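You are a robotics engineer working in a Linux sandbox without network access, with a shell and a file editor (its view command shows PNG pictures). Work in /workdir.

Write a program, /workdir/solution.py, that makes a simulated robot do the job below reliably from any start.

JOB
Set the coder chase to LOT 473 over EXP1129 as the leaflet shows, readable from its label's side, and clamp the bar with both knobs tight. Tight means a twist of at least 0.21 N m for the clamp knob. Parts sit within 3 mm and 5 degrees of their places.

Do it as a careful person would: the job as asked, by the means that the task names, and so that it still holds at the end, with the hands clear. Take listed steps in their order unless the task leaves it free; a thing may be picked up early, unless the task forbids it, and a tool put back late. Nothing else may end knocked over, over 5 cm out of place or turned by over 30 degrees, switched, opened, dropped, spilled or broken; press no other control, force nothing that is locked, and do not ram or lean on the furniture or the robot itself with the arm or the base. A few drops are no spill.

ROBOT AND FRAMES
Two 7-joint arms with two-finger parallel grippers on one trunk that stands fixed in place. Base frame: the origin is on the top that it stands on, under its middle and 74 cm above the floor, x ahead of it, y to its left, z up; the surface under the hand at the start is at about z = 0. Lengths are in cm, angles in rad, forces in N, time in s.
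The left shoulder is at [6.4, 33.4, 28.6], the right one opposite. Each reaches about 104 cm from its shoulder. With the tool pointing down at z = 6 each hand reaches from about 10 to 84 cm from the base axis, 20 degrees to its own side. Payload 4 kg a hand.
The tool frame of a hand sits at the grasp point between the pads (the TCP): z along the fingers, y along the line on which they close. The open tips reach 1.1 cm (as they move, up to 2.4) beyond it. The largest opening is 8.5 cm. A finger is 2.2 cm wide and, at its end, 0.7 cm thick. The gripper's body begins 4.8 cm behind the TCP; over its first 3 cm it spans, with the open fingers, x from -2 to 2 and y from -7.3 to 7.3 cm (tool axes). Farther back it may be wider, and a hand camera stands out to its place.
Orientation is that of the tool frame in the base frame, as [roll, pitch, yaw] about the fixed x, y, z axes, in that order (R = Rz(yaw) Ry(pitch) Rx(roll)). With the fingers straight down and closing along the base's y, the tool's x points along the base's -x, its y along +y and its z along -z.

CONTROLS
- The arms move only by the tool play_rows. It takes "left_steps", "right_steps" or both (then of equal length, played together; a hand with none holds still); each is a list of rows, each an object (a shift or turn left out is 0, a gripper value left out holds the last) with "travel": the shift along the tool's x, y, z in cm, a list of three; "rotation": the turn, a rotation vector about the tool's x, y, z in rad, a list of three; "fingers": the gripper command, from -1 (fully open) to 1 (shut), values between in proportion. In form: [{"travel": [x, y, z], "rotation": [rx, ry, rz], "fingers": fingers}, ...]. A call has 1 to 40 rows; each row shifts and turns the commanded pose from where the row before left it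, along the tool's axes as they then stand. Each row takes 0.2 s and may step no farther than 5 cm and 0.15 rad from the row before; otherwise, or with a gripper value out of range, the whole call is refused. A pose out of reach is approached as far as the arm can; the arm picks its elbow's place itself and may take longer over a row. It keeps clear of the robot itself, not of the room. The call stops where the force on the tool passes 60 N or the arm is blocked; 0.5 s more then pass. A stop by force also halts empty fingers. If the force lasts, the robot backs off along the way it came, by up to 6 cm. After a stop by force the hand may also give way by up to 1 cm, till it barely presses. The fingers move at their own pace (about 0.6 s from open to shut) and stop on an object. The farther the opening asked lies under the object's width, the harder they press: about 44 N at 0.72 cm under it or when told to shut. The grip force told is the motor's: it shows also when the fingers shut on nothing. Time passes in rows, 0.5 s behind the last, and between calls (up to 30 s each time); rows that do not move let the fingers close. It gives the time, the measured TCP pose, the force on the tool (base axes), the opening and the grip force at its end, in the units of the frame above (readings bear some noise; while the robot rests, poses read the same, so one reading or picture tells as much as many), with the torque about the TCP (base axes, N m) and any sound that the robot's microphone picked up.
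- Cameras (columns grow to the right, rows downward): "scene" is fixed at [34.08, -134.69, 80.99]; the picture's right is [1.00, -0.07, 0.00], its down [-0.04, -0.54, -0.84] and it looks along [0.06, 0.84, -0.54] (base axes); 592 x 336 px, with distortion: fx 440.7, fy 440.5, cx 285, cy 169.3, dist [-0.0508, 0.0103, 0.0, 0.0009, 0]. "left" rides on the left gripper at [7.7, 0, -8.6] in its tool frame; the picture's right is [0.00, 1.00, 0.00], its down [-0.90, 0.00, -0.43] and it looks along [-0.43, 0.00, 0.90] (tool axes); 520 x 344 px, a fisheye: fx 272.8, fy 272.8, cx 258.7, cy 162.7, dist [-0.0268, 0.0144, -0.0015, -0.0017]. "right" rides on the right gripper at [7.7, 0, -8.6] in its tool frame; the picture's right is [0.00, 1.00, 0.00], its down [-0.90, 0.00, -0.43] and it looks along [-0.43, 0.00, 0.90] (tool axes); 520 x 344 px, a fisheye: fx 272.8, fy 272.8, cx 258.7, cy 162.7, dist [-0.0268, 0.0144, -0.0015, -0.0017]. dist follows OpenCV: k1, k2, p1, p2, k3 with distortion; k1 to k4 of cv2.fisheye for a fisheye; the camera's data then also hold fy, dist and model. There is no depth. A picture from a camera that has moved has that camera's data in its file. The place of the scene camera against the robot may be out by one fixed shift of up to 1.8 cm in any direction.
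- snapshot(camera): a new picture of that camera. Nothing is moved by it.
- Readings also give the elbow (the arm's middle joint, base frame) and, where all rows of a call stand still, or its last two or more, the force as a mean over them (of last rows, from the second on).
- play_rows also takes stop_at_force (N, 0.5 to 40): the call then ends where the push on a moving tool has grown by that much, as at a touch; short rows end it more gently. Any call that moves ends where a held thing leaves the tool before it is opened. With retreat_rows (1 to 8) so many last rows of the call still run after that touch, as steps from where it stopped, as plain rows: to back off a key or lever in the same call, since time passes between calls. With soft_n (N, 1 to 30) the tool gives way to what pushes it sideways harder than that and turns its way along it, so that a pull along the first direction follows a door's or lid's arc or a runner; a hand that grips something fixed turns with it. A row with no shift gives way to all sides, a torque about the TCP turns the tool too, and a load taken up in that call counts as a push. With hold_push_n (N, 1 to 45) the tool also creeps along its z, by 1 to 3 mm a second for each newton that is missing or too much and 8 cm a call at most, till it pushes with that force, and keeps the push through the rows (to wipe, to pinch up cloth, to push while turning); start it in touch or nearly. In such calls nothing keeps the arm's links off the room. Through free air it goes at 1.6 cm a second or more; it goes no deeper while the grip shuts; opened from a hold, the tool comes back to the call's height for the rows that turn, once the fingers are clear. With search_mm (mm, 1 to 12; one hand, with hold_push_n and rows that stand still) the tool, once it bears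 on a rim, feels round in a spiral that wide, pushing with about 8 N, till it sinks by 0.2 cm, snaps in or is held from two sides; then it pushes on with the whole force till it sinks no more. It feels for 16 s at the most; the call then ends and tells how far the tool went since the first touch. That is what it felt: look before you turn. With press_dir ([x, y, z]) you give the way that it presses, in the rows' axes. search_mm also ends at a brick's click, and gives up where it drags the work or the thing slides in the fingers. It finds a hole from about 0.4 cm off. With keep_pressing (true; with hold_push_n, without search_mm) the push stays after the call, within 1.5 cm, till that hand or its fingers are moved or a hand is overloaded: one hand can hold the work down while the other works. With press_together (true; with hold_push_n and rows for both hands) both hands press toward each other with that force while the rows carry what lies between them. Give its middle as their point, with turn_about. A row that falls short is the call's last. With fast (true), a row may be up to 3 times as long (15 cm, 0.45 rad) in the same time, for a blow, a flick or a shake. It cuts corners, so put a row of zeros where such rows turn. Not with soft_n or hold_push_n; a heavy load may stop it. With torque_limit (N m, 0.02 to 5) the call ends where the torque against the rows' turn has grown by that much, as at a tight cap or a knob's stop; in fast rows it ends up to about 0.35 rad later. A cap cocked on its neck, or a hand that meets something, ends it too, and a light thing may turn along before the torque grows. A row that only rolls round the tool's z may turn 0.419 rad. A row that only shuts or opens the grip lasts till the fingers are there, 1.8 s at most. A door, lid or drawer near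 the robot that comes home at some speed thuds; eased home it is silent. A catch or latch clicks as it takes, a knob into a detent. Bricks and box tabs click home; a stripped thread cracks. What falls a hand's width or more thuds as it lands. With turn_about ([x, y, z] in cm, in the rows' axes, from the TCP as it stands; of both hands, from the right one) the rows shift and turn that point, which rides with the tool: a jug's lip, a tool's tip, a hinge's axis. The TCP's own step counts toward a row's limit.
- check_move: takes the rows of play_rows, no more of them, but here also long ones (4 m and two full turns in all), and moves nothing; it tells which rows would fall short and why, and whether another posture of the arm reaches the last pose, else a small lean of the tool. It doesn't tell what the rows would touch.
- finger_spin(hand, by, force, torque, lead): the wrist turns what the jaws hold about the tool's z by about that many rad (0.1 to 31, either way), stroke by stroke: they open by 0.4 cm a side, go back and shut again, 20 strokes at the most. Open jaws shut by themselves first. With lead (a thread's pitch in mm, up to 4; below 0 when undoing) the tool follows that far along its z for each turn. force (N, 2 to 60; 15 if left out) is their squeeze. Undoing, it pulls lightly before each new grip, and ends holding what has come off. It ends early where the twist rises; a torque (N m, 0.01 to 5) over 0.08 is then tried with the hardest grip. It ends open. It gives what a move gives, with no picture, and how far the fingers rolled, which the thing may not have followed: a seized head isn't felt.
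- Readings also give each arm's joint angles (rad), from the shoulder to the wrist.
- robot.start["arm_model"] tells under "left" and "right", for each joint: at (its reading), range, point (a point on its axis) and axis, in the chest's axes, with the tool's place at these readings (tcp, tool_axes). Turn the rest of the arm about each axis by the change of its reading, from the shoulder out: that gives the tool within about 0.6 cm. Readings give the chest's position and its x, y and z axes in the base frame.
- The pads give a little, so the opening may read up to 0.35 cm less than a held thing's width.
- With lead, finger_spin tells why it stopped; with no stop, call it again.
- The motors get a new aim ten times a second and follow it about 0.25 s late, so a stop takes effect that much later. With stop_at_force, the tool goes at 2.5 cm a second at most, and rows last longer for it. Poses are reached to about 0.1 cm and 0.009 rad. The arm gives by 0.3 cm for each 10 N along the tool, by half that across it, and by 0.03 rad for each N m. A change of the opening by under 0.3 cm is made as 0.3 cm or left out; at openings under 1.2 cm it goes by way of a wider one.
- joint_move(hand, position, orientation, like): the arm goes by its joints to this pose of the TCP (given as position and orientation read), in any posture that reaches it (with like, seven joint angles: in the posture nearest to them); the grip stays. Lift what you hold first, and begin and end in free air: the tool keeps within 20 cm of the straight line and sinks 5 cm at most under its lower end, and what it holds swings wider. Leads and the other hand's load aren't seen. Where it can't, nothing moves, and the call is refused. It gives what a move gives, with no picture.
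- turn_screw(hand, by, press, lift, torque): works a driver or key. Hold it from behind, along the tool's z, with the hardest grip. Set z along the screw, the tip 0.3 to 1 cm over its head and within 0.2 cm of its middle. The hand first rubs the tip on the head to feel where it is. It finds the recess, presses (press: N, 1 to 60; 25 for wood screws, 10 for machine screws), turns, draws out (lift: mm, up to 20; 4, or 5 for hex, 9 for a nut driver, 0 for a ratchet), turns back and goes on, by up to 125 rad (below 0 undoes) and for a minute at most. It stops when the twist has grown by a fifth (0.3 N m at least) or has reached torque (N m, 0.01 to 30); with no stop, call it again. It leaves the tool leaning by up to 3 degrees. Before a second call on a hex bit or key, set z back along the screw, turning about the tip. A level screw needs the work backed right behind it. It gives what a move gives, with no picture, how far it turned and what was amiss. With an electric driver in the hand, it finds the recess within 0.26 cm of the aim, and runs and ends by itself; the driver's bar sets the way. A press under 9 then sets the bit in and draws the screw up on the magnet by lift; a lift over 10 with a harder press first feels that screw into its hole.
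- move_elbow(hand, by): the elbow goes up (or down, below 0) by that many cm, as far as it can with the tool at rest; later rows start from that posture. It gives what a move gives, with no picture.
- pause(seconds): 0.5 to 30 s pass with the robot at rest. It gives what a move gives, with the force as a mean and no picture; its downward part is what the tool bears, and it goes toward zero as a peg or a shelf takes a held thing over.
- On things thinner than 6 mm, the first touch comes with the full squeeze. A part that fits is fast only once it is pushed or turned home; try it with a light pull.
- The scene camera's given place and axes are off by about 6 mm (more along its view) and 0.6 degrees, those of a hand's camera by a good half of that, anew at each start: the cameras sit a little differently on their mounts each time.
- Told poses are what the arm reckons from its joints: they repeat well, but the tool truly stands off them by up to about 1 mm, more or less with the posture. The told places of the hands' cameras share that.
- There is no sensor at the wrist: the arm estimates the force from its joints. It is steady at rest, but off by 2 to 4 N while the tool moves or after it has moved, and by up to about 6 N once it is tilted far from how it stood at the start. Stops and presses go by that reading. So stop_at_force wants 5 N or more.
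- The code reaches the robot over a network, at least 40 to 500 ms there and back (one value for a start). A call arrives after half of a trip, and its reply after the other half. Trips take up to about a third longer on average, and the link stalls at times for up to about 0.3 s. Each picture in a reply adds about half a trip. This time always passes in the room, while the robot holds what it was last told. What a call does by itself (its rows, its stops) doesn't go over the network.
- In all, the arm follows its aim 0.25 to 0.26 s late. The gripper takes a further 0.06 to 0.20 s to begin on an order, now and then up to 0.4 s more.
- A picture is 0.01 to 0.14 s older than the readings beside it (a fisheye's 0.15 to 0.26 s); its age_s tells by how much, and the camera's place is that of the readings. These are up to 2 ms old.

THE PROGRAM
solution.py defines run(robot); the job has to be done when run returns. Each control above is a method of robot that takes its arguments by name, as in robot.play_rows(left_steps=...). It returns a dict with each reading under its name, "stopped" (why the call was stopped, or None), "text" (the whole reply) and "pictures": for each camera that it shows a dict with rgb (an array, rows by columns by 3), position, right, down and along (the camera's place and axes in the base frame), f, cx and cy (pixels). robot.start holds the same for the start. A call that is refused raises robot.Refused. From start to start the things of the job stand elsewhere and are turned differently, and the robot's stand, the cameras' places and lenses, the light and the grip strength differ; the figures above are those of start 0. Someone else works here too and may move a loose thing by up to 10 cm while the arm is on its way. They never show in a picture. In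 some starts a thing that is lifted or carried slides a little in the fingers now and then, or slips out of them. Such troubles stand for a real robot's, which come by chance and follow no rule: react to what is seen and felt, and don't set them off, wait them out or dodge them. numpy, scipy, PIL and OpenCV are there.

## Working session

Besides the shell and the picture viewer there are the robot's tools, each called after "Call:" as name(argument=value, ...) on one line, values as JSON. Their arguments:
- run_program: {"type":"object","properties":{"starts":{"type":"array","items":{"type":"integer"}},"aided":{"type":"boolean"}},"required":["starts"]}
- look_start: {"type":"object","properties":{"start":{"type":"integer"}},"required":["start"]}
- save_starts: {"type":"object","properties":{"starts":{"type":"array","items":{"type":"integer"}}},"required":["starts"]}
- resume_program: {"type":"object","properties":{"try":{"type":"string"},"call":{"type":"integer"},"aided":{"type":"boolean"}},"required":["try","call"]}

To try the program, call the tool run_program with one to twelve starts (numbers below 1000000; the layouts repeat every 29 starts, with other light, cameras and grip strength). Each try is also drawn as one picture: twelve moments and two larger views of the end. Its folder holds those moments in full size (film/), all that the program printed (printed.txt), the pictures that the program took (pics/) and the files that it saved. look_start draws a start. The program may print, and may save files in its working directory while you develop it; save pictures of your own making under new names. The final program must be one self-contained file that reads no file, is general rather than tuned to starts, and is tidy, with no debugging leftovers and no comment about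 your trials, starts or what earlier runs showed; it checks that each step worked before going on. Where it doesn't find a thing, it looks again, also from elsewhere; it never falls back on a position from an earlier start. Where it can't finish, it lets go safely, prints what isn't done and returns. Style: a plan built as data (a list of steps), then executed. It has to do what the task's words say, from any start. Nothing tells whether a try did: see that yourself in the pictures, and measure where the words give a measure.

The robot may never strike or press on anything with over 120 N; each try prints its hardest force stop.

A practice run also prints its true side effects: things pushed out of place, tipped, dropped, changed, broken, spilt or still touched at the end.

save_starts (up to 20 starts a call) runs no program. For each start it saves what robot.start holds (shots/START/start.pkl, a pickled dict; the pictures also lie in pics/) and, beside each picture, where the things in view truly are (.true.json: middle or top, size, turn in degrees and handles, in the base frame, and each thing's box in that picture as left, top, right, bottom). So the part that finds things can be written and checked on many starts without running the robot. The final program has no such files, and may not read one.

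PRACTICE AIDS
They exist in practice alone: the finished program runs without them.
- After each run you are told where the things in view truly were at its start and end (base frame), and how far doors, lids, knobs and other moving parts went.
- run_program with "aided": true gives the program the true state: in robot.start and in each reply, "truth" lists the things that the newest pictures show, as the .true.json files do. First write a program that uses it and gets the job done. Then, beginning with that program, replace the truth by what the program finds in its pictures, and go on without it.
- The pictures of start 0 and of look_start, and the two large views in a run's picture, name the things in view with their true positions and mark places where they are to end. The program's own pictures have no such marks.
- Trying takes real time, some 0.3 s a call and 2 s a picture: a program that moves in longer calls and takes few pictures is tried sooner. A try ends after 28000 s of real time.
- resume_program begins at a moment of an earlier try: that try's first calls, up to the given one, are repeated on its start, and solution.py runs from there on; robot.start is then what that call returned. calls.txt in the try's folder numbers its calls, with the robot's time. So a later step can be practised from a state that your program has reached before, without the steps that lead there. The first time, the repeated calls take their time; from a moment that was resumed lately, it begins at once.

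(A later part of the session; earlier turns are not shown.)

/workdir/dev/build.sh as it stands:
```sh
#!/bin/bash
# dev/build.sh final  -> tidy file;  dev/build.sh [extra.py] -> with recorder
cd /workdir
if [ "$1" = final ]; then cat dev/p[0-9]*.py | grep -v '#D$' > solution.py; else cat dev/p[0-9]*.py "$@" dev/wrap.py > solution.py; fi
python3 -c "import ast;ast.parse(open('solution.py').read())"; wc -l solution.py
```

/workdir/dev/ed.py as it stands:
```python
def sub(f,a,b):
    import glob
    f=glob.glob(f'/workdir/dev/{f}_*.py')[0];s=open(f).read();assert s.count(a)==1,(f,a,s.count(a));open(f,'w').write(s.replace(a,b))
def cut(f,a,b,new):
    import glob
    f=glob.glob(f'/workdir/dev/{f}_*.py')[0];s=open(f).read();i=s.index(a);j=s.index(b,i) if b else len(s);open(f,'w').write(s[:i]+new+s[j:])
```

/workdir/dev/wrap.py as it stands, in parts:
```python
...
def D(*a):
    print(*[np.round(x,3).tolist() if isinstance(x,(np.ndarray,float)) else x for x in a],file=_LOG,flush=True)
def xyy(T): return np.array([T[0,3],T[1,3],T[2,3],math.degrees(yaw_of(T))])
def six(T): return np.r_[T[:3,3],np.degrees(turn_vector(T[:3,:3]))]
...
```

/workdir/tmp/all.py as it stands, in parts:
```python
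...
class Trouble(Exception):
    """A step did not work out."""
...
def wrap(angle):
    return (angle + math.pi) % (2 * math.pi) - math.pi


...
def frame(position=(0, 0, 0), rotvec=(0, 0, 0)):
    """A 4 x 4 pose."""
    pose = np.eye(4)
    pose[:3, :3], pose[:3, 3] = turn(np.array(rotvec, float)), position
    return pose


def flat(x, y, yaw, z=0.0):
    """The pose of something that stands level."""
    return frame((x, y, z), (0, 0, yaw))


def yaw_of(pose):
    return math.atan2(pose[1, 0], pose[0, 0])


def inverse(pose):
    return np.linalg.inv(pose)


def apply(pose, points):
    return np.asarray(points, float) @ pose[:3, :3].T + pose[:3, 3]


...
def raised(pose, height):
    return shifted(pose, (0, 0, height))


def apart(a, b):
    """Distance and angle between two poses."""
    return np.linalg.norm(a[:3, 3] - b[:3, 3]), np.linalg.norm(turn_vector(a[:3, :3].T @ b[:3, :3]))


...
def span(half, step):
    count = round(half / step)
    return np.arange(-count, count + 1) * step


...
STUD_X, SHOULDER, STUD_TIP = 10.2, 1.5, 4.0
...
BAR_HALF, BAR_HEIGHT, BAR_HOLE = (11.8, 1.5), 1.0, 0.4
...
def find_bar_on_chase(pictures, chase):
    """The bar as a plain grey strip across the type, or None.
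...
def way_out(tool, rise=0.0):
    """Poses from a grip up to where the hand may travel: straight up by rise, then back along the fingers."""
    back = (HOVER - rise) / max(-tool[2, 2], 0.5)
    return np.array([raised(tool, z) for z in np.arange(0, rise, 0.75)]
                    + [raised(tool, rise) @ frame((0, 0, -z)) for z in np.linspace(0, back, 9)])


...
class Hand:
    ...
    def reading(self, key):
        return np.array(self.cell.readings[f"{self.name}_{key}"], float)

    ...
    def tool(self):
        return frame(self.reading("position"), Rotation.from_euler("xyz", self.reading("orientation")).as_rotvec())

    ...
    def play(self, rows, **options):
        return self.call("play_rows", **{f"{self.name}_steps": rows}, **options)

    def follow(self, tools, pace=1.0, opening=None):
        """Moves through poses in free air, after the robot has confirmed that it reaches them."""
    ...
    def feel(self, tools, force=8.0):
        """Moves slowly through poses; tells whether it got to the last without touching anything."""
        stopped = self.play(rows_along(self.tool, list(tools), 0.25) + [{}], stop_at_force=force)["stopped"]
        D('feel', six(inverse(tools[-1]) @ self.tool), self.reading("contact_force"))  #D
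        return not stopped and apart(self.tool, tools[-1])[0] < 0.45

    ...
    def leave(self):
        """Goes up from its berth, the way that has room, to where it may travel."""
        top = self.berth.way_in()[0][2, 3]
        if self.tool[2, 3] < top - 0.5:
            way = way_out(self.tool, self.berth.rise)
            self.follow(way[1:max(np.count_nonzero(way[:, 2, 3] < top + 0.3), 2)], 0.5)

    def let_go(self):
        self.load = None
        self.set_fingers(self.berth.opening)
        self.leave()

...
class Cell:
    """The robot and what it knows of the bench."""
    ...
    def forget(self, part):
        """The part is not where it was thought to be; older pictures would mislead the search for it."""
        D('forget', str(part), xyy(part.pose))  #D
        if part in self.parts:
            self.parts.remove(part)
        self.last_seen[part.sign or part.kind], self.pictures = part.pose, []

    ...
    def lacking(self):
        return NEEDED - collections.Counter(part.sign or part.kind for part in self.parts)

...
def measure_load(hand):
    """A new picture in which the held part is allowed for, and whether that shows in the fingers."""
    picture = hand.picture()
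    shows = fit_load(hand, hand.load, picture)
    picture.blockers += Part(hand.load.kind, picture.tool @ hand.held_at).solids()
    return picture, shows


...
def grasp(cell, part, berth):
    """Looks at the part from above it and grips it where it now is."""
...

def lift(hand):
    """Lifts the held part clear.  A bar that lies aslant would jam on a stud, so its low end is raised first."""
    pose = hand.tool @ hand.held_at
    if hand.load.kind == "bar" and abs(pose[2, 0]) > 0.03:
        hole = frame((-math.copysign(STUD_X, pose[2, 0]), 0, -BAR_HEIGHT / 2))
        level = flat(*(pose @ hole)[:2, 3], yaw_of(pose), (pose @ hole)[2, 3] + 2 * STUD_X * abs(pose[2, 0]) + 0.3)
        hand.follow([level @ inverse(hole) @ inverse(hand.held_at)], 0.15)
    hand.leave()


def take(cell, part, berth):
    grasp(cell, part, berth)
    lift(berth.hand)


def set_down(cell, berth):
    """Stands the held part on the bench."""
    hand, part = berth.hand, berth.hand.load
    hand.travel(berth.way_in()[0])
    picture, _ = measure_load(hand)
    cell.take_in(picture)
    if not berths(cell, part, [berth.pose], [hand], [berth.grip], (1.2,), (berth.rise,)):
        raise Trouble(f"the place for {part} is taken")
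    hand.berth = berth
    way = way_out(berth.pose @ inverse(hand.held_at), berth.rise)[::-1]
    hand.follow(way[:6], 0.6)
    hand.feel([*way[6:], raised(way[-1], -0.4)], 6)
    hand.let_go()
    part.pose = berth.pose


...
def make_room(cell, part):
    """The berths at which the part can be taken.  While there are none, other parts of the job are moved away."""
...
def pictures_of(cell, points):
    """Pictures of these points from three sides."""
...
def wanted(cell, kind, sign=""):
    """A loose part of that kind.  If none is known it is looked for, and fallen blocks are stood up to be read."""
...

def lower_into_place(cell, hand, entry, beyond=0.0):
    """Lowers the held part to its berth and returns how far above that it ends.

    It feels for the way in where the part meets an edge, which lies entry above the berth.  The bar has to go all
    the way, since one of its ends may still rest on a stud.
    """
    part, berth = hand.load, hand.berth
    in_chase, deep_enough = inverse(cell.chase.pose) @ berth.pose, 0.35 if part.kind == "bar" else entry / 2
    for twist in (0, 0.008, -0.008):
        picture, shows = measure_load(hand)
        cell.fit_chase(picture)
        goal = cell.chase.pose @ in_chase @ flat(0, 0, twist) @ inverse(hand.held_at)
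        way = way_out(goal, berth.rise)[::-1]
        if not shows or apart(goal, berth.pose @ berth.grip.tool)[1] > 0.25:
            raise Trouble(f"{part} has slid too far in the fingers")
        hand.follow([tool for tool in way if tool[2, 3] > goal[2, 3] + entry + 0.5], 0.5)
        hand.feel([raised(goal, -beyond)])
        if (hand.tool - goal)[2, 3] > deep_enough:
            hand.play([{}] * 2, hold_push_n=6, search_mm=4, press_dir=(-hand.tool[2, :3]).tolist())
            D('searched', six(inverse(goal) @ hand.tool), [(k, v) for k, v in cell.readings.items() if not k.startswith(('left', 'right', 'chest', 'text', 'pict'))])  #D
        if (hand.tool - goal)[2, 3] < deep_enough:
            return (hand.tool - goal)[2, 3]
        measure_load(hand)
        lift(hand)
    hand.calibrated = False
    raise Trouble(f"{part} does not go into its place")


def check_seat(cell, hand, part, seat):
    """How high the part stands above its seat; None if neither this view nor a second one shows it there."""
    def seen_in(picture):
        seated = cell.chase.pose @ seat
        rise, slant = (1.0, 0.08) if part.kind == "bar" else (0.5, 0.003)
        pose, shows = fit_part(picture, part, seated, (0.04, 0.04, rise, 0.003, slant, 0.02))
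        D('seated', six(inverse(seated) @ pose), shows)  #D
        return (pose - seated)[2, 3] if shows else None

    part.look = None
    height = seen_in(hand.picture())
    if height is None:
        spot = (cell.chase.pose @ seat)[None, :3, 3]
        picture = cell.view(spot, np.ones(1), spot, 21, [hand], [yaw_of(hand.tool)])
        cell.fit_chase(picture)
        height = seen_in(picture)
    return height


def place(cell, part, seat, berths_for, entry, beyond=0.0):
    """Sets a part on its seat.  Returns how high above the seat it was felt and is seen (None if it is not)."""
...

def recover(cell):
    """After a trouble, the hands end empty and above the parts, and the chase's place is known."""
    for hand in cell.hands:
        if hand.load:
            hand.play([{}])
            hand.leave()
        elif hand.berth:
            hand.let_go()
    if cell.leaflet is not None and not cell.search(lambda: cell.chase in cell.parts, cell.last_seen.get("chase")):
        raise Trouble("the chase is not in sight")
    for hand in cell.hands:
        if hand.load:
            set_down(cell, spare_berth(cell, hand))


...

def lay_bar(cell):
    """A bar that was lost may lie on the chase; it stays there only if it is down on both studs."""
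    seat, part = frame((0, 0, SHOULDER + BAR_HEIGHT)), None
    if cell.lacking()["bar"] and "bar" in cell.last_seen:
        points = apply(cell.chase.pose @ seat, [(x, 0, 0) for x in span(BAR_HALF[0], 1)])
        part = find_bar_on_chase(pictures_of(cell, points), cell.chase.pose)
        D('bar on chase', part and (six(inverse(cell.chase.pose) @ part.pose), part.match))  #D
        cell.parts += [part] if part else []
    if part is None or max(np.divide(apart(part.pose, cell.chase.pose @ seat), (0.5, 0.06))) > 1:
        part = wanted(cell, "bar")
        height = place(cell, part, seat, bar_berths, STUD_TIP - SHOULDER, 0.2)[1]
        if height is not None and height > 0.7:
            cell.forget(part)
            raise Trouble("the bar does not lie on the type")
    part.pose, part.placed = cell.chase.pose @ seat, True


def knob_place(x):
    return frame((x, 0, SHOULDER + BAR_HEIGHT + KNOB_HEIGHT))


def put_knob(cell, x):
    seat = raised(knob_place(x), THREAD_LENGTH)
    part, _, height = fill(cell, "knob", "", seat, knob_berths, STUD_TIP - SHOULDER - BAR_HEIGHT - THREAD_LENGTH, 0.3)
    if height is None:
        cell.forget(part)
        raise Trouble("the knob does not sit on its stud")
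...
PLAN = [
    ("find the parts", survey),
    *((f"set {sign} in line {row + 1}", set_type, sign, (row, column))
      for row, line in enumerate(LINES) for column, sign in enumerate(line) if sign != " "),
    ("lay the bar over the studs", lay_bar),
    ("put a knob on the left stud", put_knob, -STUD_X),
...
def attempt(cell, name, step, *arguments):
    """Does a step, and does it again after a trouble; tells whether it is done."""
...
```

View /workdir/tmp/a.png

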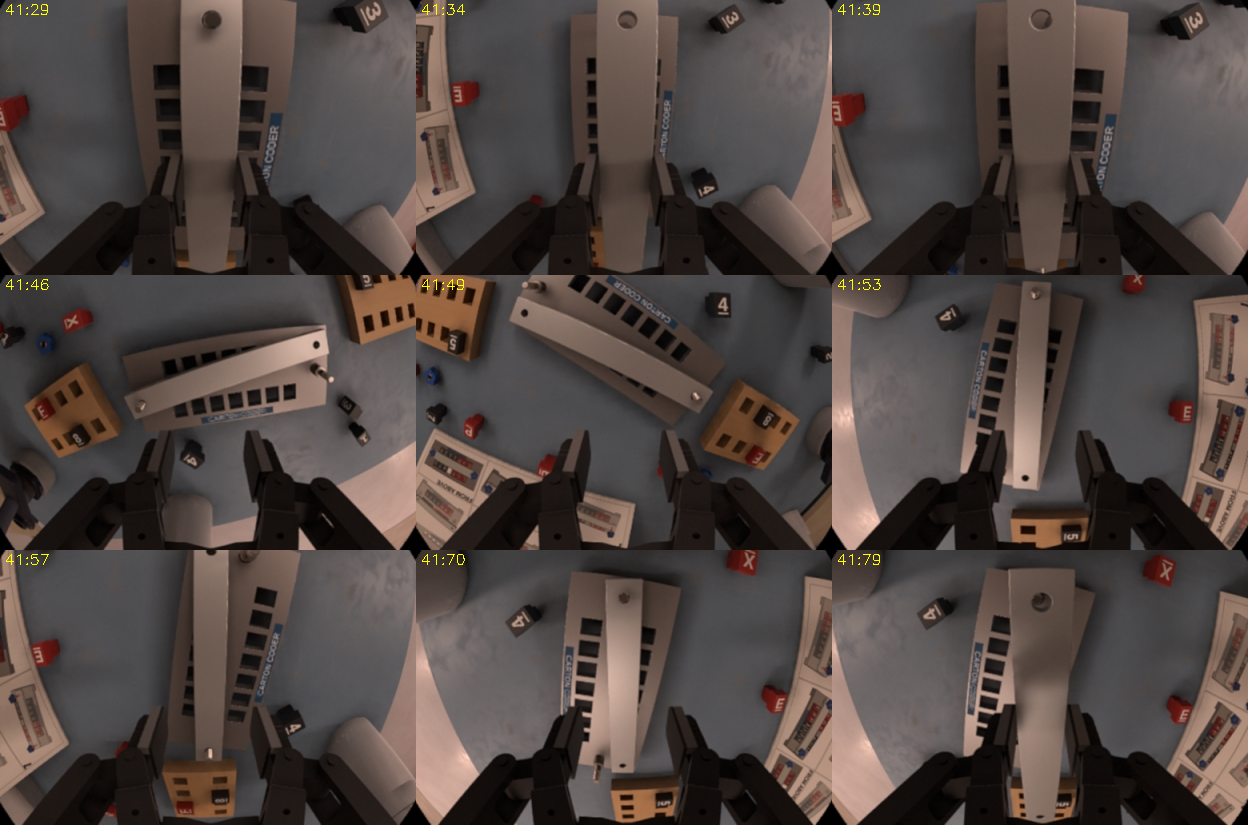

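```bash
cd /workdir; cat > tmp/e.py <<'E'
exec(open('/workdir/dev/ed.py').read())
cut('p9','def lift(hand):','def set_down','''def take(cell, part, berth):
    grasp(cell, part, berth)
    berth.hand.leave()


''')
cut('p9','def lower_into_place','def check_seat','''def feel_way_in(hand, height):
    """As long as the tool is above that height, feels round under a light push, twice at the most."""
    for _ in range(2):
        if hand.tool[2, 3] > height:
            hand.play([{}] * 2, hold_push_n=6, search_mm=4, press_dir=(-hand.tool[2, :3]).tolist())
            D('searched', hand.tool[2, 3] - height, xyy(hand.tool), six(hand.tool)[3:], hand.reading("contact_force"), cell_went(hand))  #D


def cell_went(hand): return [v for k, v in hand.cell.readings.items() if k.startswith('the')]  #D
def lower_into_place(cell, hand, entry, beyond=0.0):
    """Lowers the held part to its berth and returns how far above that it ends.

    It feels for the way in where the part meets an edge, which lies entry above the berth.  A bar that has gone on
    just one stud is not lifted again, since it would jam there.
    """
    part, berth = hand.load, hand.berth
    in_chase = inverse(cell.chase.pose) @ berth.pose
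    down, entered = (0.35, entry - 0.5) if part.kind == "bar" else (entry / 2, entry / 2)
    for _ in range(3):
        picture, shows = measure_load(hand)
        cell.fit_chase(picture)
        goal = cell.chase.pose @ in_chase @ inverse(hand.held_at)
        way = way_out(goal, berth.rise)[::-1]
        if not shows or apart(goal, berth.pose @ berth.grip.tool)[1] > 0.25:
            raise Trouble(f"{part} has slid too far in the fingers")
        hand.follow([tool for tool in way if tool[2, 3] > goal[2, 3] + entry + 0.5], 0.5)
        hand.feel([raised(goal, -beyond)])
        feel_way_in(hand, goal[2, 3] + down)
        if (hand.tool - goal)[2, 3] < entered:
            return (hand.tool - goal)[2, 3]
        hand.leave()
    hand.calibrated = False
    raise Trouble(f"{part} does not go into its place")


''')
sub('p9','''def recover(cell):''','''def swing_onto_stud(cell, bar, seat, hole):
    """Turns a bar that is on one stud about that hole until the other end goes down; returns its two heights."""
    seated, berth = cell.chase.pose @ seat, make_room(cell, bar)[0]
    hand, off = berth.hand, wrap(yaw_of(seated) - yaw_of(bar.pose))
    grasp(cell, bar, berth)
    down = (seated @ berth.grip.tool)[2, 3]
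    for swing in (off, 0.015, -0.03):
        if hand.tool[2, 3] > down + 0.35:
            hand.feel([frame(hole) @ flat(0, 0, swing) @ frame(-hole) @ hand.tool])
            feel_way_in(hand, down + 0.35)
    felt = hand.tool[2, 3] - down
    hand.let_go()
    return felt, check_seat(cell, hand, bar, seat)


def recover(cell):''')
cut('p9','def lay_bar','def knob_place','''def lay_bar(cell):
    """A bar that was lost or did not go down is looked for on the chase, and dealt with as it lies there."""
    seat, holes = frame((0, 0, SHOULDER + BAR_HEIGHT)), [(-STUD_X, 0, 0), (STUD_X, 0, 0)]
    part, down = None, []
    if cell.lacking()["bar"] and "bar" in cell.last_seen:
        points = apply(cell.chase.pose @ seat, [(x, 0, 0) for x in span(BAR_HALF[0], 1)])
        part = find_bar_on_chase(pictures_of(cell, points), cell.chase.pose)
        D('bar on chase', part and (six(inverse(cell.chase.pose) @ part.pose).round(2).tolist(), part.match))  #D
    if part is not None:
        cell.parts.append(part)
        down = [hole for hole, due in zip(apply(part.pose, holes), apply(cell.chase.pose @ seat, holes))
                if np.linalg.norm(hole - due) < 0.7]
    if len(down) == 2:
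        felt = height = 0
    elif len(down) == 1 and abs(part.pose[2, 0]) > 0.05:
        felt, height = swing_onto_stud(cell, part, seat, down[0])
    else:
        part = wanted(cell, "bar")
        felt, height = place(cell, part, seat, bar_berths, STUD_TIP - SHOULDER, 0.2)
    if (felt if height is None else height) > 0.7:
        cell.forget(part)
        raise Trouble("the bar does not lie on the type")
    part.pose, part.placed = cell.chase.pose @ seat, True


''')
E
python3 tmp/e.py
cat > dev/x.py <<'E'
RESUME=('045_start141',14);ONLY=[14]
_lay=lay_bar
_fc=Cell.fit_chase;_MISS=[]
def fit_chase(self,p):
    _fc(self,p)
    if _MISS and self.busy.load is not None:
        s,a=_MISS.pop();_TRUE[:]=[self.chase.pose]
        self.chase.pose=self.chase.pose@frame((s,0,0))@flat(0,0,a)@frame((-s,0,0))
_TRUE=[]
Cell.fit_chase=fit_chase
_low=lower_into_place
def lower_into_place(cell,*a):
    try: return _low(cell,*a)
    finally:
        if _TRUE: cell.chase.pose=_TRUE.pop()
def test(cell):
    bar=next(p for p in cell.parts if p.kind=='bar')
    h=cell.busy=cell.hands[1];h.calibrated=True
    h.mount=frame((-0.035,0.025,0.351),np.radians([-0.188,-0.151,-0.052]))
    cell.chase.pose=flat(32.971,-26.127,math.radians(-45.01),2.7)
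    bar.pose=raised(cell.chase.pose,5)
    cell.forget(bar)
    D('RESULT',attempt(cell,'bar',lay_bar))
    for miss in ((10.2,0.013),(-10.2,0.013),(-10.2,-0.03),(10.2,-0.05)):
        D('----- miss',miss)
        next(p for p in cell.parts if p.kind=='bar').placed=False
        _MISS.append(miss)
        D('RESULT',attempt(cell,'bar',lay_bar))
PLAN[14]=(PLAN[14][0],test)
E
dev/build.sh dev/x.py
```

```text
2456 solution.py
```

Call:
resume_program(try="046_start141", call=121)

```text
start 141: the program ran to its end; ended at 695 s after 157 calls; force stops 0; side effects: none; picture: runs/052_start141/film.png
truly, at the start (base frame, cm): coder chase middle [32.9, -26.1, 3.4], turned -45.0 degrees; letter l type block middle [67.3, -40.9, 1.9], turned -32.0 degrees; letter o type block middle [27.4, 9.4, 1.9], turned -57.0 degrees; letter t type block middle [58.0, -59.2, 1.9], turned -111.0 degrees; four type block middle [20.8, -28.7, 1.9], turned 163.0 degrees; seven type block middle [65.5, -31.6, 1.9], turned 43.0 degrees; three type block middle [34.5, -42.4, 1.9], turned 175.0 degrees; letter e type block middle [49.9, -15.6, 1.9], turned 43.0 degrees; letter x type block middle [33.0, -9.0, 1.9], turned -145.0 degrees; letter p type block middle [58.2, -26.5, 1.9], turned -51.0 degrees; one type block middle [27.8, 3.5, 1.9], turned -129.0 degrees; one type block middle [33.1, -51.2, 1.9], turned -172.0 degrees; two type block middle [3.4, -17.8, 1.9], turned -95.0 degrees; nine type block middle [68.4, -56.0, 1.9], turned 5.0 degrees; clamp bar middle [43.6, -19.6, 0.5], turned -45.0 degrees; clamp knob middle [28.2, -3.4, 1.0], turned 175.0 degrees
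truly, at the end (base frame, cm): coder chase middle [32.9, -26.1, 3.4], turned -45.0 degrees; letter o type block middle [27.4, 9.4, 1.9], turned -57.0 degrees; four type block middle [20.8, -28.7, 1.9], turned 163.0 degrees; seven type block middle [65.5, -31.6, 1.9], turned 43.0 degrees; three type block middle [34.5, -42.4, 1.9], turned 175.0 degrees; letter e type block middle [49.9, -15.6, 1.9], turned 43.0 degrees; letter x type block middle [33.0, -9.0, 1.9], turned -145.0 degrees; letter p type block middle [58.2, -26.5, 1.9], turned -51.0 degrees; one type block middle [27.8, 3.5, 1.9], turned -129.0 degrees; one type block middle [33.1, -51.2, 1.9], turned -172.0 degrees; two type block middle [3.4, -17.8, 1.9], turned -95.0 degrees; nine type block middle [68.4, -56.0, 1.9], turned 5.0 degrees; clamp bar middle [33.0, -26.2, 4.7], turned -45.0 degrees; clamp knob middle [28.2, -3.4, 1.0], turned 175.0 degrees; five type block middle [51.5, -38.1, 2.3], turned -45.0 degrees; eight type block middle [17.5, -12.5, 2.3], turned -45.0 degrees
bar: the bar was not gripped
bar: the bar does not lie on the type
The chase is set and clamped.
```

```bash
cd /workdir; dev/lg 052_start141 150 | grep -v "joint_move\|bar met\|fit bar\|chase met\|play_rows {'hold\|^gripped\|^held\|^take" | head -90
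```

```text
===== 14 lay the bar over the studs 286.5 call 0
forget the bar [32.971,-26.127,7.7,-45.01]
bar on chase ([0.12,0.07,3.57,-0.2,5.85,-0.02],np.float64(0.8105521191529049))
feel [-0.046,0.02,0.098,0.236,-0.063,-0.057] [-0.8,0.3,1.4]
forget the bar [33.102,-26.41,6.256,134.931]
TROUBLE the bar was not gripped
bar on chase ([0.14,0.01,3.61,0.03,5.85,0.05],np.float64(0.8366889528064859))
feel [0.052,-0.061,0.039,0.311,0.06,0.15] [0.3,1.5,1.0]
feel [0,0.008,0,-0.005,0,-0.053] [-2.0,1.7,0.9]
searched -0.302 [34.3,-27.61,6.91,-44.92] [-165.033,68.239,3.654] [-0.9,2.8,1.0] [[-0.19,0.06,-0.8]]
seated [-0.01,-0.031,0.312,0.001,-0.322,-0.066] True
RESULT True
----- miss (10.2,0.013)
feel [-0.047,0.019,0.072,0.091,0,0.389] [-2.5,1.0,0.8]
load [-0.209,-0.012,0.238,-0.031,1.896,0.008]
chase fit [-0.021,-0.013,-0.006,0.003,0.004,0.075]
# 64 play_rows {'stop_at_force': 8.0} stopped in row 5  469.9
feel [-0.032,-0.058,-0.389,-0.144,-0.259,-0.036] [-0.6,1.1,-1.3]
seated [-0.014,0.007,0.325,-0.003,-0.352,0.136] True
RESULT True
----- miss (-10.2,0.013)
feel [0.011,-0.033,-0.044,-0.037,0.004,0.083] [-0.3,0.6,1.1]
load [0.056,-0.009,-0.066,-0.023,-0.541,0.133]
chase fit [-0.007,0.011,-0.007,0.003,0.006,0.001]
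# 83 play_rows {'stop_at_force': 8.0} stopped in row 2  494.1
feel [-0.079,0.011,-2.673,0.024,0.255,-0.067] [-0.8,2.0,-1.3]
searched 1.113 [34.18,-27.21,8.39,-44.691] [164.835,-67.786,3.613] [0,1.9,-0.9] [[-0.25,0.07,-0.59]]
searched -0.387 [34.32,-27.49,6.89,-44.92] [-165.341,68.315,6.234] [0,0.6,-0.9] [[0.13,-0.31,-1.5]]
seated [-0.007,0.042,0.299,-0.004,-1.303,0.11] True
RESULT True
----- miss (-10.2,-0.03)
feel [-0.033,0.003,0.009,-0.029,0.011,0.398] [-0.2,0.6,1.6]
load [0.018,-0.007,0,-0.02,-0.146,0.032]
chase fit [-0.004,-0.05,-0.015,0.004,0.009,-0.026]
# 104 play_rows {'stop_at_force': 8.0} stopped in row 2  535.7
feel [-0.116,-0.008,-2.531,-0.107,0.07,-0.032] [-0.9,2.4,-1.2]
searched 1.541 [33.71,-27.62,8.71,-46.639] [-164.931,71.065,-3.288] [0,2.1,-1.9] [[-0.26,0.01,-0.43]]
searched -0.009 [34.11,-27.43,7.16,-44.576] [-164.357,67.423,3.91] [-0.4,1.2,-1.6] [[0.41,0.16,-1.55]]
seated [-0.046,0.065,0.308,0.001,-0.692,0.091] True
RESULT True
----- miss (10.2,-0.05)
feel [-0.061,0.003,-0.007,-0.501,0.134,0.081] [-1.3,1.1,-0.7]
load [0.014,-0.005,-0.053,-0.014,-0.715,0.052]
chase fit [0.035,0.047,0.003,0.003,0,0.104]
# 125 play_rows {'stop_at_force': 8.0} stopped in row 2  587.4
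feel [-0.044,-0.003,-2.661,-0.178,0.099,-0.178] [-1.3,1.6,0]
searched 0.701 [34.8,-27.3,7.92,-47.613] [-163.575,72.008,10.07] [0.2,0.9,-1.4] [[0.14,-0.14,-1.4]]
searched 0.421 [34.41,-27.53,7.64,-45.607] [-164.596,69.043,10.756] [2.7,2.1,4.4] [[-0.38,-0.23,-0.26]]
seated [0.043,0.054,1.27,0.003,4.057,-0.44] True
forget the bar [32.911,-26.092,6.167,-45.468]
TROUBLE the bar does not lie on the type
bar on chase ([0.12,0.05,3.59,-1.3,5.85,-0.31],np.float64(0.7878167652699342))
feel [-0.014,-0.026,0.095,-0.259,-0.04,0.033] [-1.3,0,1.0]
feel [0.008,-0.061,0.008,0.027,-0.006,0.263] [-1.9,2.1,1.0]
searched -0.367 [34.44,-27.57,6.82,-44.175] [-166.274,67.429,5.598] [-1.2,1.8,2.4] [[-0.08,0.01,-0.84]]
seated [0.014,0.03,0.304,-0.005,-1.574,0.111] True
RESULT True
real 501 cpu 63
```

```bash
cd /workdir; dev/lg 052_start141 150 | grep -v "joint_move" | sed -n 3,16p; python3 - <<'E'
s=open('/workdir/dev/x.py').read()
s=s.replace("((10.2,0.013),(-10.2,0.013),(-10.2,-0.03),(10.2,-0.05))","((-10.2,0.05),(10.2,-0.05),(-10.2,-0.06))")
s+='''
_fw=feel_way_in
def feel_way_in(hand,height):
    if not _TRUE: return _fw(hand,height)
    if hand.tool[2,3]>height+1.5:
        hand.play([{}] * 2, hold_push_n=6, search_mm=3, press_dir=(-hand.tool[2, :3]).tolist())
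    D('once',hand.tool[2,3]-height)
'''
open('/workdir/dev/x.py','w').write(s)
E
dev/build.sh dev/x.py
```

```text
bar on chase ([0.12,0.07,3.57,-0.2,5.85,-0.02],np.float64(0.8105521191529049))
  bar met [0.378,0.843,0.594]
  fit bar  0.843
take left the bar [-0.174,0.173,0,0,0,-0.03] [33.102,-26.41,6.256,134.931] 0.811 5.0 [1.8,0,1.662,180.0,0,0]
feel [-0.046,0.02,0.098,0.236,-0.063,-0.057] [-0.8,0.3,1.4]
gripped 2.96 24.7
  bar met [0.256,0.236,0.938]
  fit bar  0.256
held [-0.058,0.165,0.041,-0.113,-0.125,-0.031] False
forget the bar [33.102,-26.41,6.256,134.931]
TROUBLE the bar was not gripped
bar on chase ([0.14,0.01,3.61,0.03,5.85,0.05],np.float64(0.8366889528064859))
  bar met [0,0.948,0.562]
  fit bar  0.948
2463 solution.py
```

Call:
resume_program(try="046_start141", call=121)

```text
start 141: the program ran to its end; ended at 893 s after 207 calls; force stops 0; side effects: none; picture: runs/053_start141/film.png
truly, at the start (base frame, cm): coder chase middle [32.9, -26.1, 3.4], turned -45.0 degrees; letter l type block middle [67.3, -40.9, 1.9], turned -32.0 degrees; letter o type block middle [27.4, 9.4, 1.9], turned -57.0 degrees; letter t type block middle [58.0, -59.2, 1.9], turned -111.0 degrees; four type block middle [20.8, -28.7, 1.9], turned 163.0 degrees; seven type block middle [65.5, -31.6, 1.9], turned 43.0 degrees; three type block middle [34.5, -42.4, 1.9], turned 175.0 degrees; letter e type block middle [49.9, -15.6, 1.9], turned 43.0 degrees; letter x type block middle [33.0, -9.0, 1.9], turned -145.0 degrees; letter p type block middle [58.2, -26.5, 1.9], turned -51.0 degrees; one type block middle [27.8, 3.5, 1.9], turned -129.0 degrees; one type block middle [33.1, -51.2, 1.9], turned -172.0 degrees; two type block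 middle [3.4, -17.8, 1.9], turned -95.0 degrees; nine type block middle [68.4, -56.0, 1.9], turned 5.0 degrees; clamp bar middle [43.6, -19.6, 0.5], turned -45.0 degrees; clamp knob middle [28.2, -3.4, 1.0], turned 175.0 degrees
truly, at the end (base frame, cm): coder chase middle [32.9, -26.1, 3.4], turned -45.0 degrees; letter o type block middle [27.4, 9.4, 1.9], turned -57.0 degrees; four type block middle [20.8, -28.7, 1.9], turned 163.0 degrees; seven type block middle [65.5, -31.6, 1.9], turned 43.0 degrees; three type block middle [34.5, -42.4, 1.9], turned 175.0 degrees; letter e type block middle [49.9, -15.6, 1.9], turned 43.0 degrees; letter x type block middle [33.0, -9.0, 1.9], turned -145.0 degrees; letter p type block middle [58.2, -26.5, 1.9], turned -51.0 degrees; one type block middle [27.8, 3.5, 1.9], turned -129.0 degrees; one type block middle [33.1, -51.2, 1.9], turned -172.0 degrees; two type block middle [3.4, -17.8, 1.9], turned -95.0 degrees; nine type block middle [68.4, -56.0, 1.9], turned 5.0 degrees; clamp bar middle [32.9, -26.1, 4.7], turned -45.0 degrees; clamp knob middle [28.2, -3.4, 1.0], turned 175.0 degrees; five type block middle [51.5, -38.1, 2.3], turned -45.0 degrees; eight type block middle [17.5, -12.5, 2.3], turned -45.0 degrees
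bar: the bar was not gripped
bar: the bar does not lie on the type
bar: the bar was not gripped
bar: the bar was not gripped
bar: the bar was not gripped
The chase is set and clamped.
```

```bash
cd /workdir; dev/lg 053_start141 150 | grep -v "joint_move\|bar met\|fit bar\|chase met\|play_rows {'hold\|^gripped\|^held\|^take\|^load\|^chase fit" | head -70
```

```text
===== 14 lay the bar over the studs 286.5 call 0
forget the bar [32.971,-26.127,7.7,-45.01]
bar on chase ([0.13,0.07,3.58,-0.16,5.85,-0.01],np.float64(0.8127063894368828))
feel [-0.028,-0.013,0.057,0.301,0.343,0.264] [-1.5,0,0.8]
forget the bar [33.116,-26.415,6.262,134.97]
TROUBLE the bar was not gripped
bar on chase ([0.13,-0.02,3.59,0.68,5.75,0.14],np.float64(0.856792757428191))
feel [-0.002,-0.008,-0.019,-0.073,-0.036,-0.034] [-0.2,1.4,2.7]
feel [0,0.025,0,-0.018,-0.002,-0.179] [-0.5,1.1,2.7]
searched -0.222 [34.39,-27.73,6.99,-44.863] [-164.174,67.826,4.578] [0.5,2.0,1.5] [[-0.12,0.04,-0.78]]
seated [-0.011,-0.04,0.261,0,-0.948,-0.096] True
RESULT True
----- miss (-10.2,0.05)
feel [0.004,0.002,0.042,0.092,-0.114,0.4] [-1.4,0.5,1.1]
# 64 play_rows {'stop_at_force': 8.0} stopped in row 3  469.2
feel [-0.081,-0.024,-2.238,0.022,0.349,-0.249] [-1.5,0,-0.2]
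once 1.227
seated [0.023,0.061,-0.563,0.002,4.413,-0.091] False
seated [-0.006,0.056,0.008,0.011,0.134,0.669] False
forget the bar [33.118,-25.694,6.745,-42.17]
TROUBLE the bar does not lie on the type
bar on chase ([-0.18,0.5,3.86,0.17,-6.72,3.04],np.float64(0.8098930978781484))
feel [-0.036,-0.044,-0.013,0.024,-0.115,0.27] [-1.5,0,2.3]
forget the bar [33.112,-25.323,6.51,-41.955]
TROUBLE the bar was not gripped
bar on chase ([-0.18,0.64,3.84,-0.25,-6.82,3.77],np.float64(0.881197553982075))
feel [-0.026,0.022,0.03,0.384,-0.087,-0.026] [-1.2,-0.9,0.1]
forget the bar [33.318,-25.783,6.549,138.858]
TROUBLE the bar was not gripped
bar on chase ([-0.16,0.54,3.82,-0.52,-6.76,3.04],np.float64(0.8790549722981372))
feel [0.029,0.019,0.051,-0.28,-0.026,-0.24] [-0.6,0.7,0.8]
feel [-0.022,-0.025,0.037,0.184,-0.113,-0.105] [-0.2,1.4,0.9]
searched 1.061 [34.03,-27.19,8.26,-45.321] [162.573,-67.978,8.892] [-1.9,0.5,0.2] [[-0.03,-0.04,0]]
searched -0.419 [34.29,-27.46,6.78,-44.576] [166.087,-68.079,0.357] [-0.9,-0.5,3.3] [[0.23,-0.26,-1.49]]
seated [-0.077,-0.025,0.224,-0.003,-0.065,0.212] True
RESULT True
----- miss (10.2,-0.05)
feel [-0.012,0.024,0.009,-0.082,-0.101,0.144] [-1.4,1.7,2.8]
# 164 play_rows {'stop_at_force': 8.0} stopped in row 4  760.0
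feel [-0.031,0.018,-1.249,-0.29,-0.041,0.042] [-1.0,2.6,-0.5]
once 0.699
seated [0.001,0.1,0.164,0.005,-0.729,-0.269] False
seated [0.02,-0.006,-0.23,-0.006,-1.797,0.181] True
RESULT True
----- miss (-10.2,-0.06)
feel [-0.025,-0.012,0.009,0.217,0.008,0.197] [-0.6,1.6,0.6]
forget the bar [33.521,-25.712,5.177,-48.791]
TROUBLE the bar was not gripped
bar on chase ([0.14,0.76,3.83,-0.68,7.01,-3.79],np.float64(0.7970182756296974))
feel [-0.06,-0.023,-0.052,-0.08,-0.117,-0.111] [-1.0,2.1,1.2]
feel [-0.018,0.037,-0.017,0.19,0.12,-0.326] [-0.6,4.1,0.4]
searched 0.471 [34.36,-27.54,7.66,-44.92] [-164.113,67.807,9.67] [1.0,2.5,5.3] [[-0.08,0,-0.24]]
searched -0.389 [34.23,-27.5,6.8,-44.92] [-164.746,68.091,6.881] [-0.6,0.8,3.4] [[-0.15,0.07,-0.86]]
seated [-0.077,-0.036,0.299,0.002,-0.751,0.027] True
RESULT True
real 707 cpu 111
```

```bash
cd /workdir; dev/lg 053_start141 150 | grep  "^take\|^gripped\|^held\|TROUBLE\|bar met" | grep -A3 "^take" | grep -v "^--" | cut -c1-90 | paste - - - - | cut -c1-250
```

```text
take left the bar [-0.18,0.167,0,0,0,-0.004] [33.116,-26.415,6.262,134.97] 0.813 5.0 [1.8,	gripped 2.96 24.7	  bar met [0.333,0.127,1.0]	held [-0.077,0.146,-0.016,-0.206,0.255,0.332] False
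take right the bar [0.149,-0.042,0,0,0,-0.124] [33.124,-26.369,6.277,-44.955] 0.857 5.0 [1	gripped 2.96 24.5	  bar met [0,0.942,0.438]	held [-0.198,-0.036,-0.005,0.099,0.091,-0.107] False
take right the bar [-0.028,-0.047,0,0,0,-0.083] [32.918,-26.141,5.2,-45.093] 0.857 5.0 [1.	gripped 2.96 24.7	  bar met [0,1.0,0.438]	held [-0.082,-0.041,0.041,-0.04,-0.008,0.167] False
take left the bar [-0.307,0.183,0,0,0,0.101] [33.112,-25.323,6.51,-41.955] 0.81 5.0 [1.8,0	gripped 2.99 25.0	  bar met [0.256,0.436,0.5]	held [0,0.133,-0.064,0.081,0.025,0.134] False
take left the bar [-0.146,0.168,0,0,0,0.155] [33.318,-25.783,6.549,138.858] 0.881 5.0 [1.8	gripped 2.96 25.1	  bar met [0.184,0.407,0.562]	held [-0.038,0.231,-0.043,-0.392,-0.202,-1.093] False
take right the bar [-0.004,0.01,0,0,0,-0.101] [33.262,-25.639,6.505,-42.124] 0.879 5.0 [1.	gripped 2.96 24.6	  bar met [0,0.83,0.312]	held [-0.025,-0.039,0.027,0.252,0.052,0.184] False
take right the bar [-0.049,-0.035,0,0,0,0.158] [32.931,-26.13,5.188,-44.947] 0.879 5.0 [1.	gripped 2.96 24.9	  bar met [0,0.981,0.312]	held [-0.143,-0.02,0.03,0.046,0.142,-0.214] False
take right the bar [0.068,0.689,0,0,0,-3.694] [33.521,-25.712,5.177,-48.791] 0.879 5.0 [1.	gripped 2.96 24.5	  bar met [0,0.463,0.5]	held [0.079,-0.248,-0.014,-0.155,0.12,1.146] False
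take right the bar [0.026,-0.023,0,0,0,-0.147] [33.624,-25.75,6.501,-49.098] 0.797 5.0 [1.	gripped 2.96 24.3	  bar met [0,0.96,0.438]	held [0.071,-0.02,-0.033,0.107,0.26,-0.278] False
```

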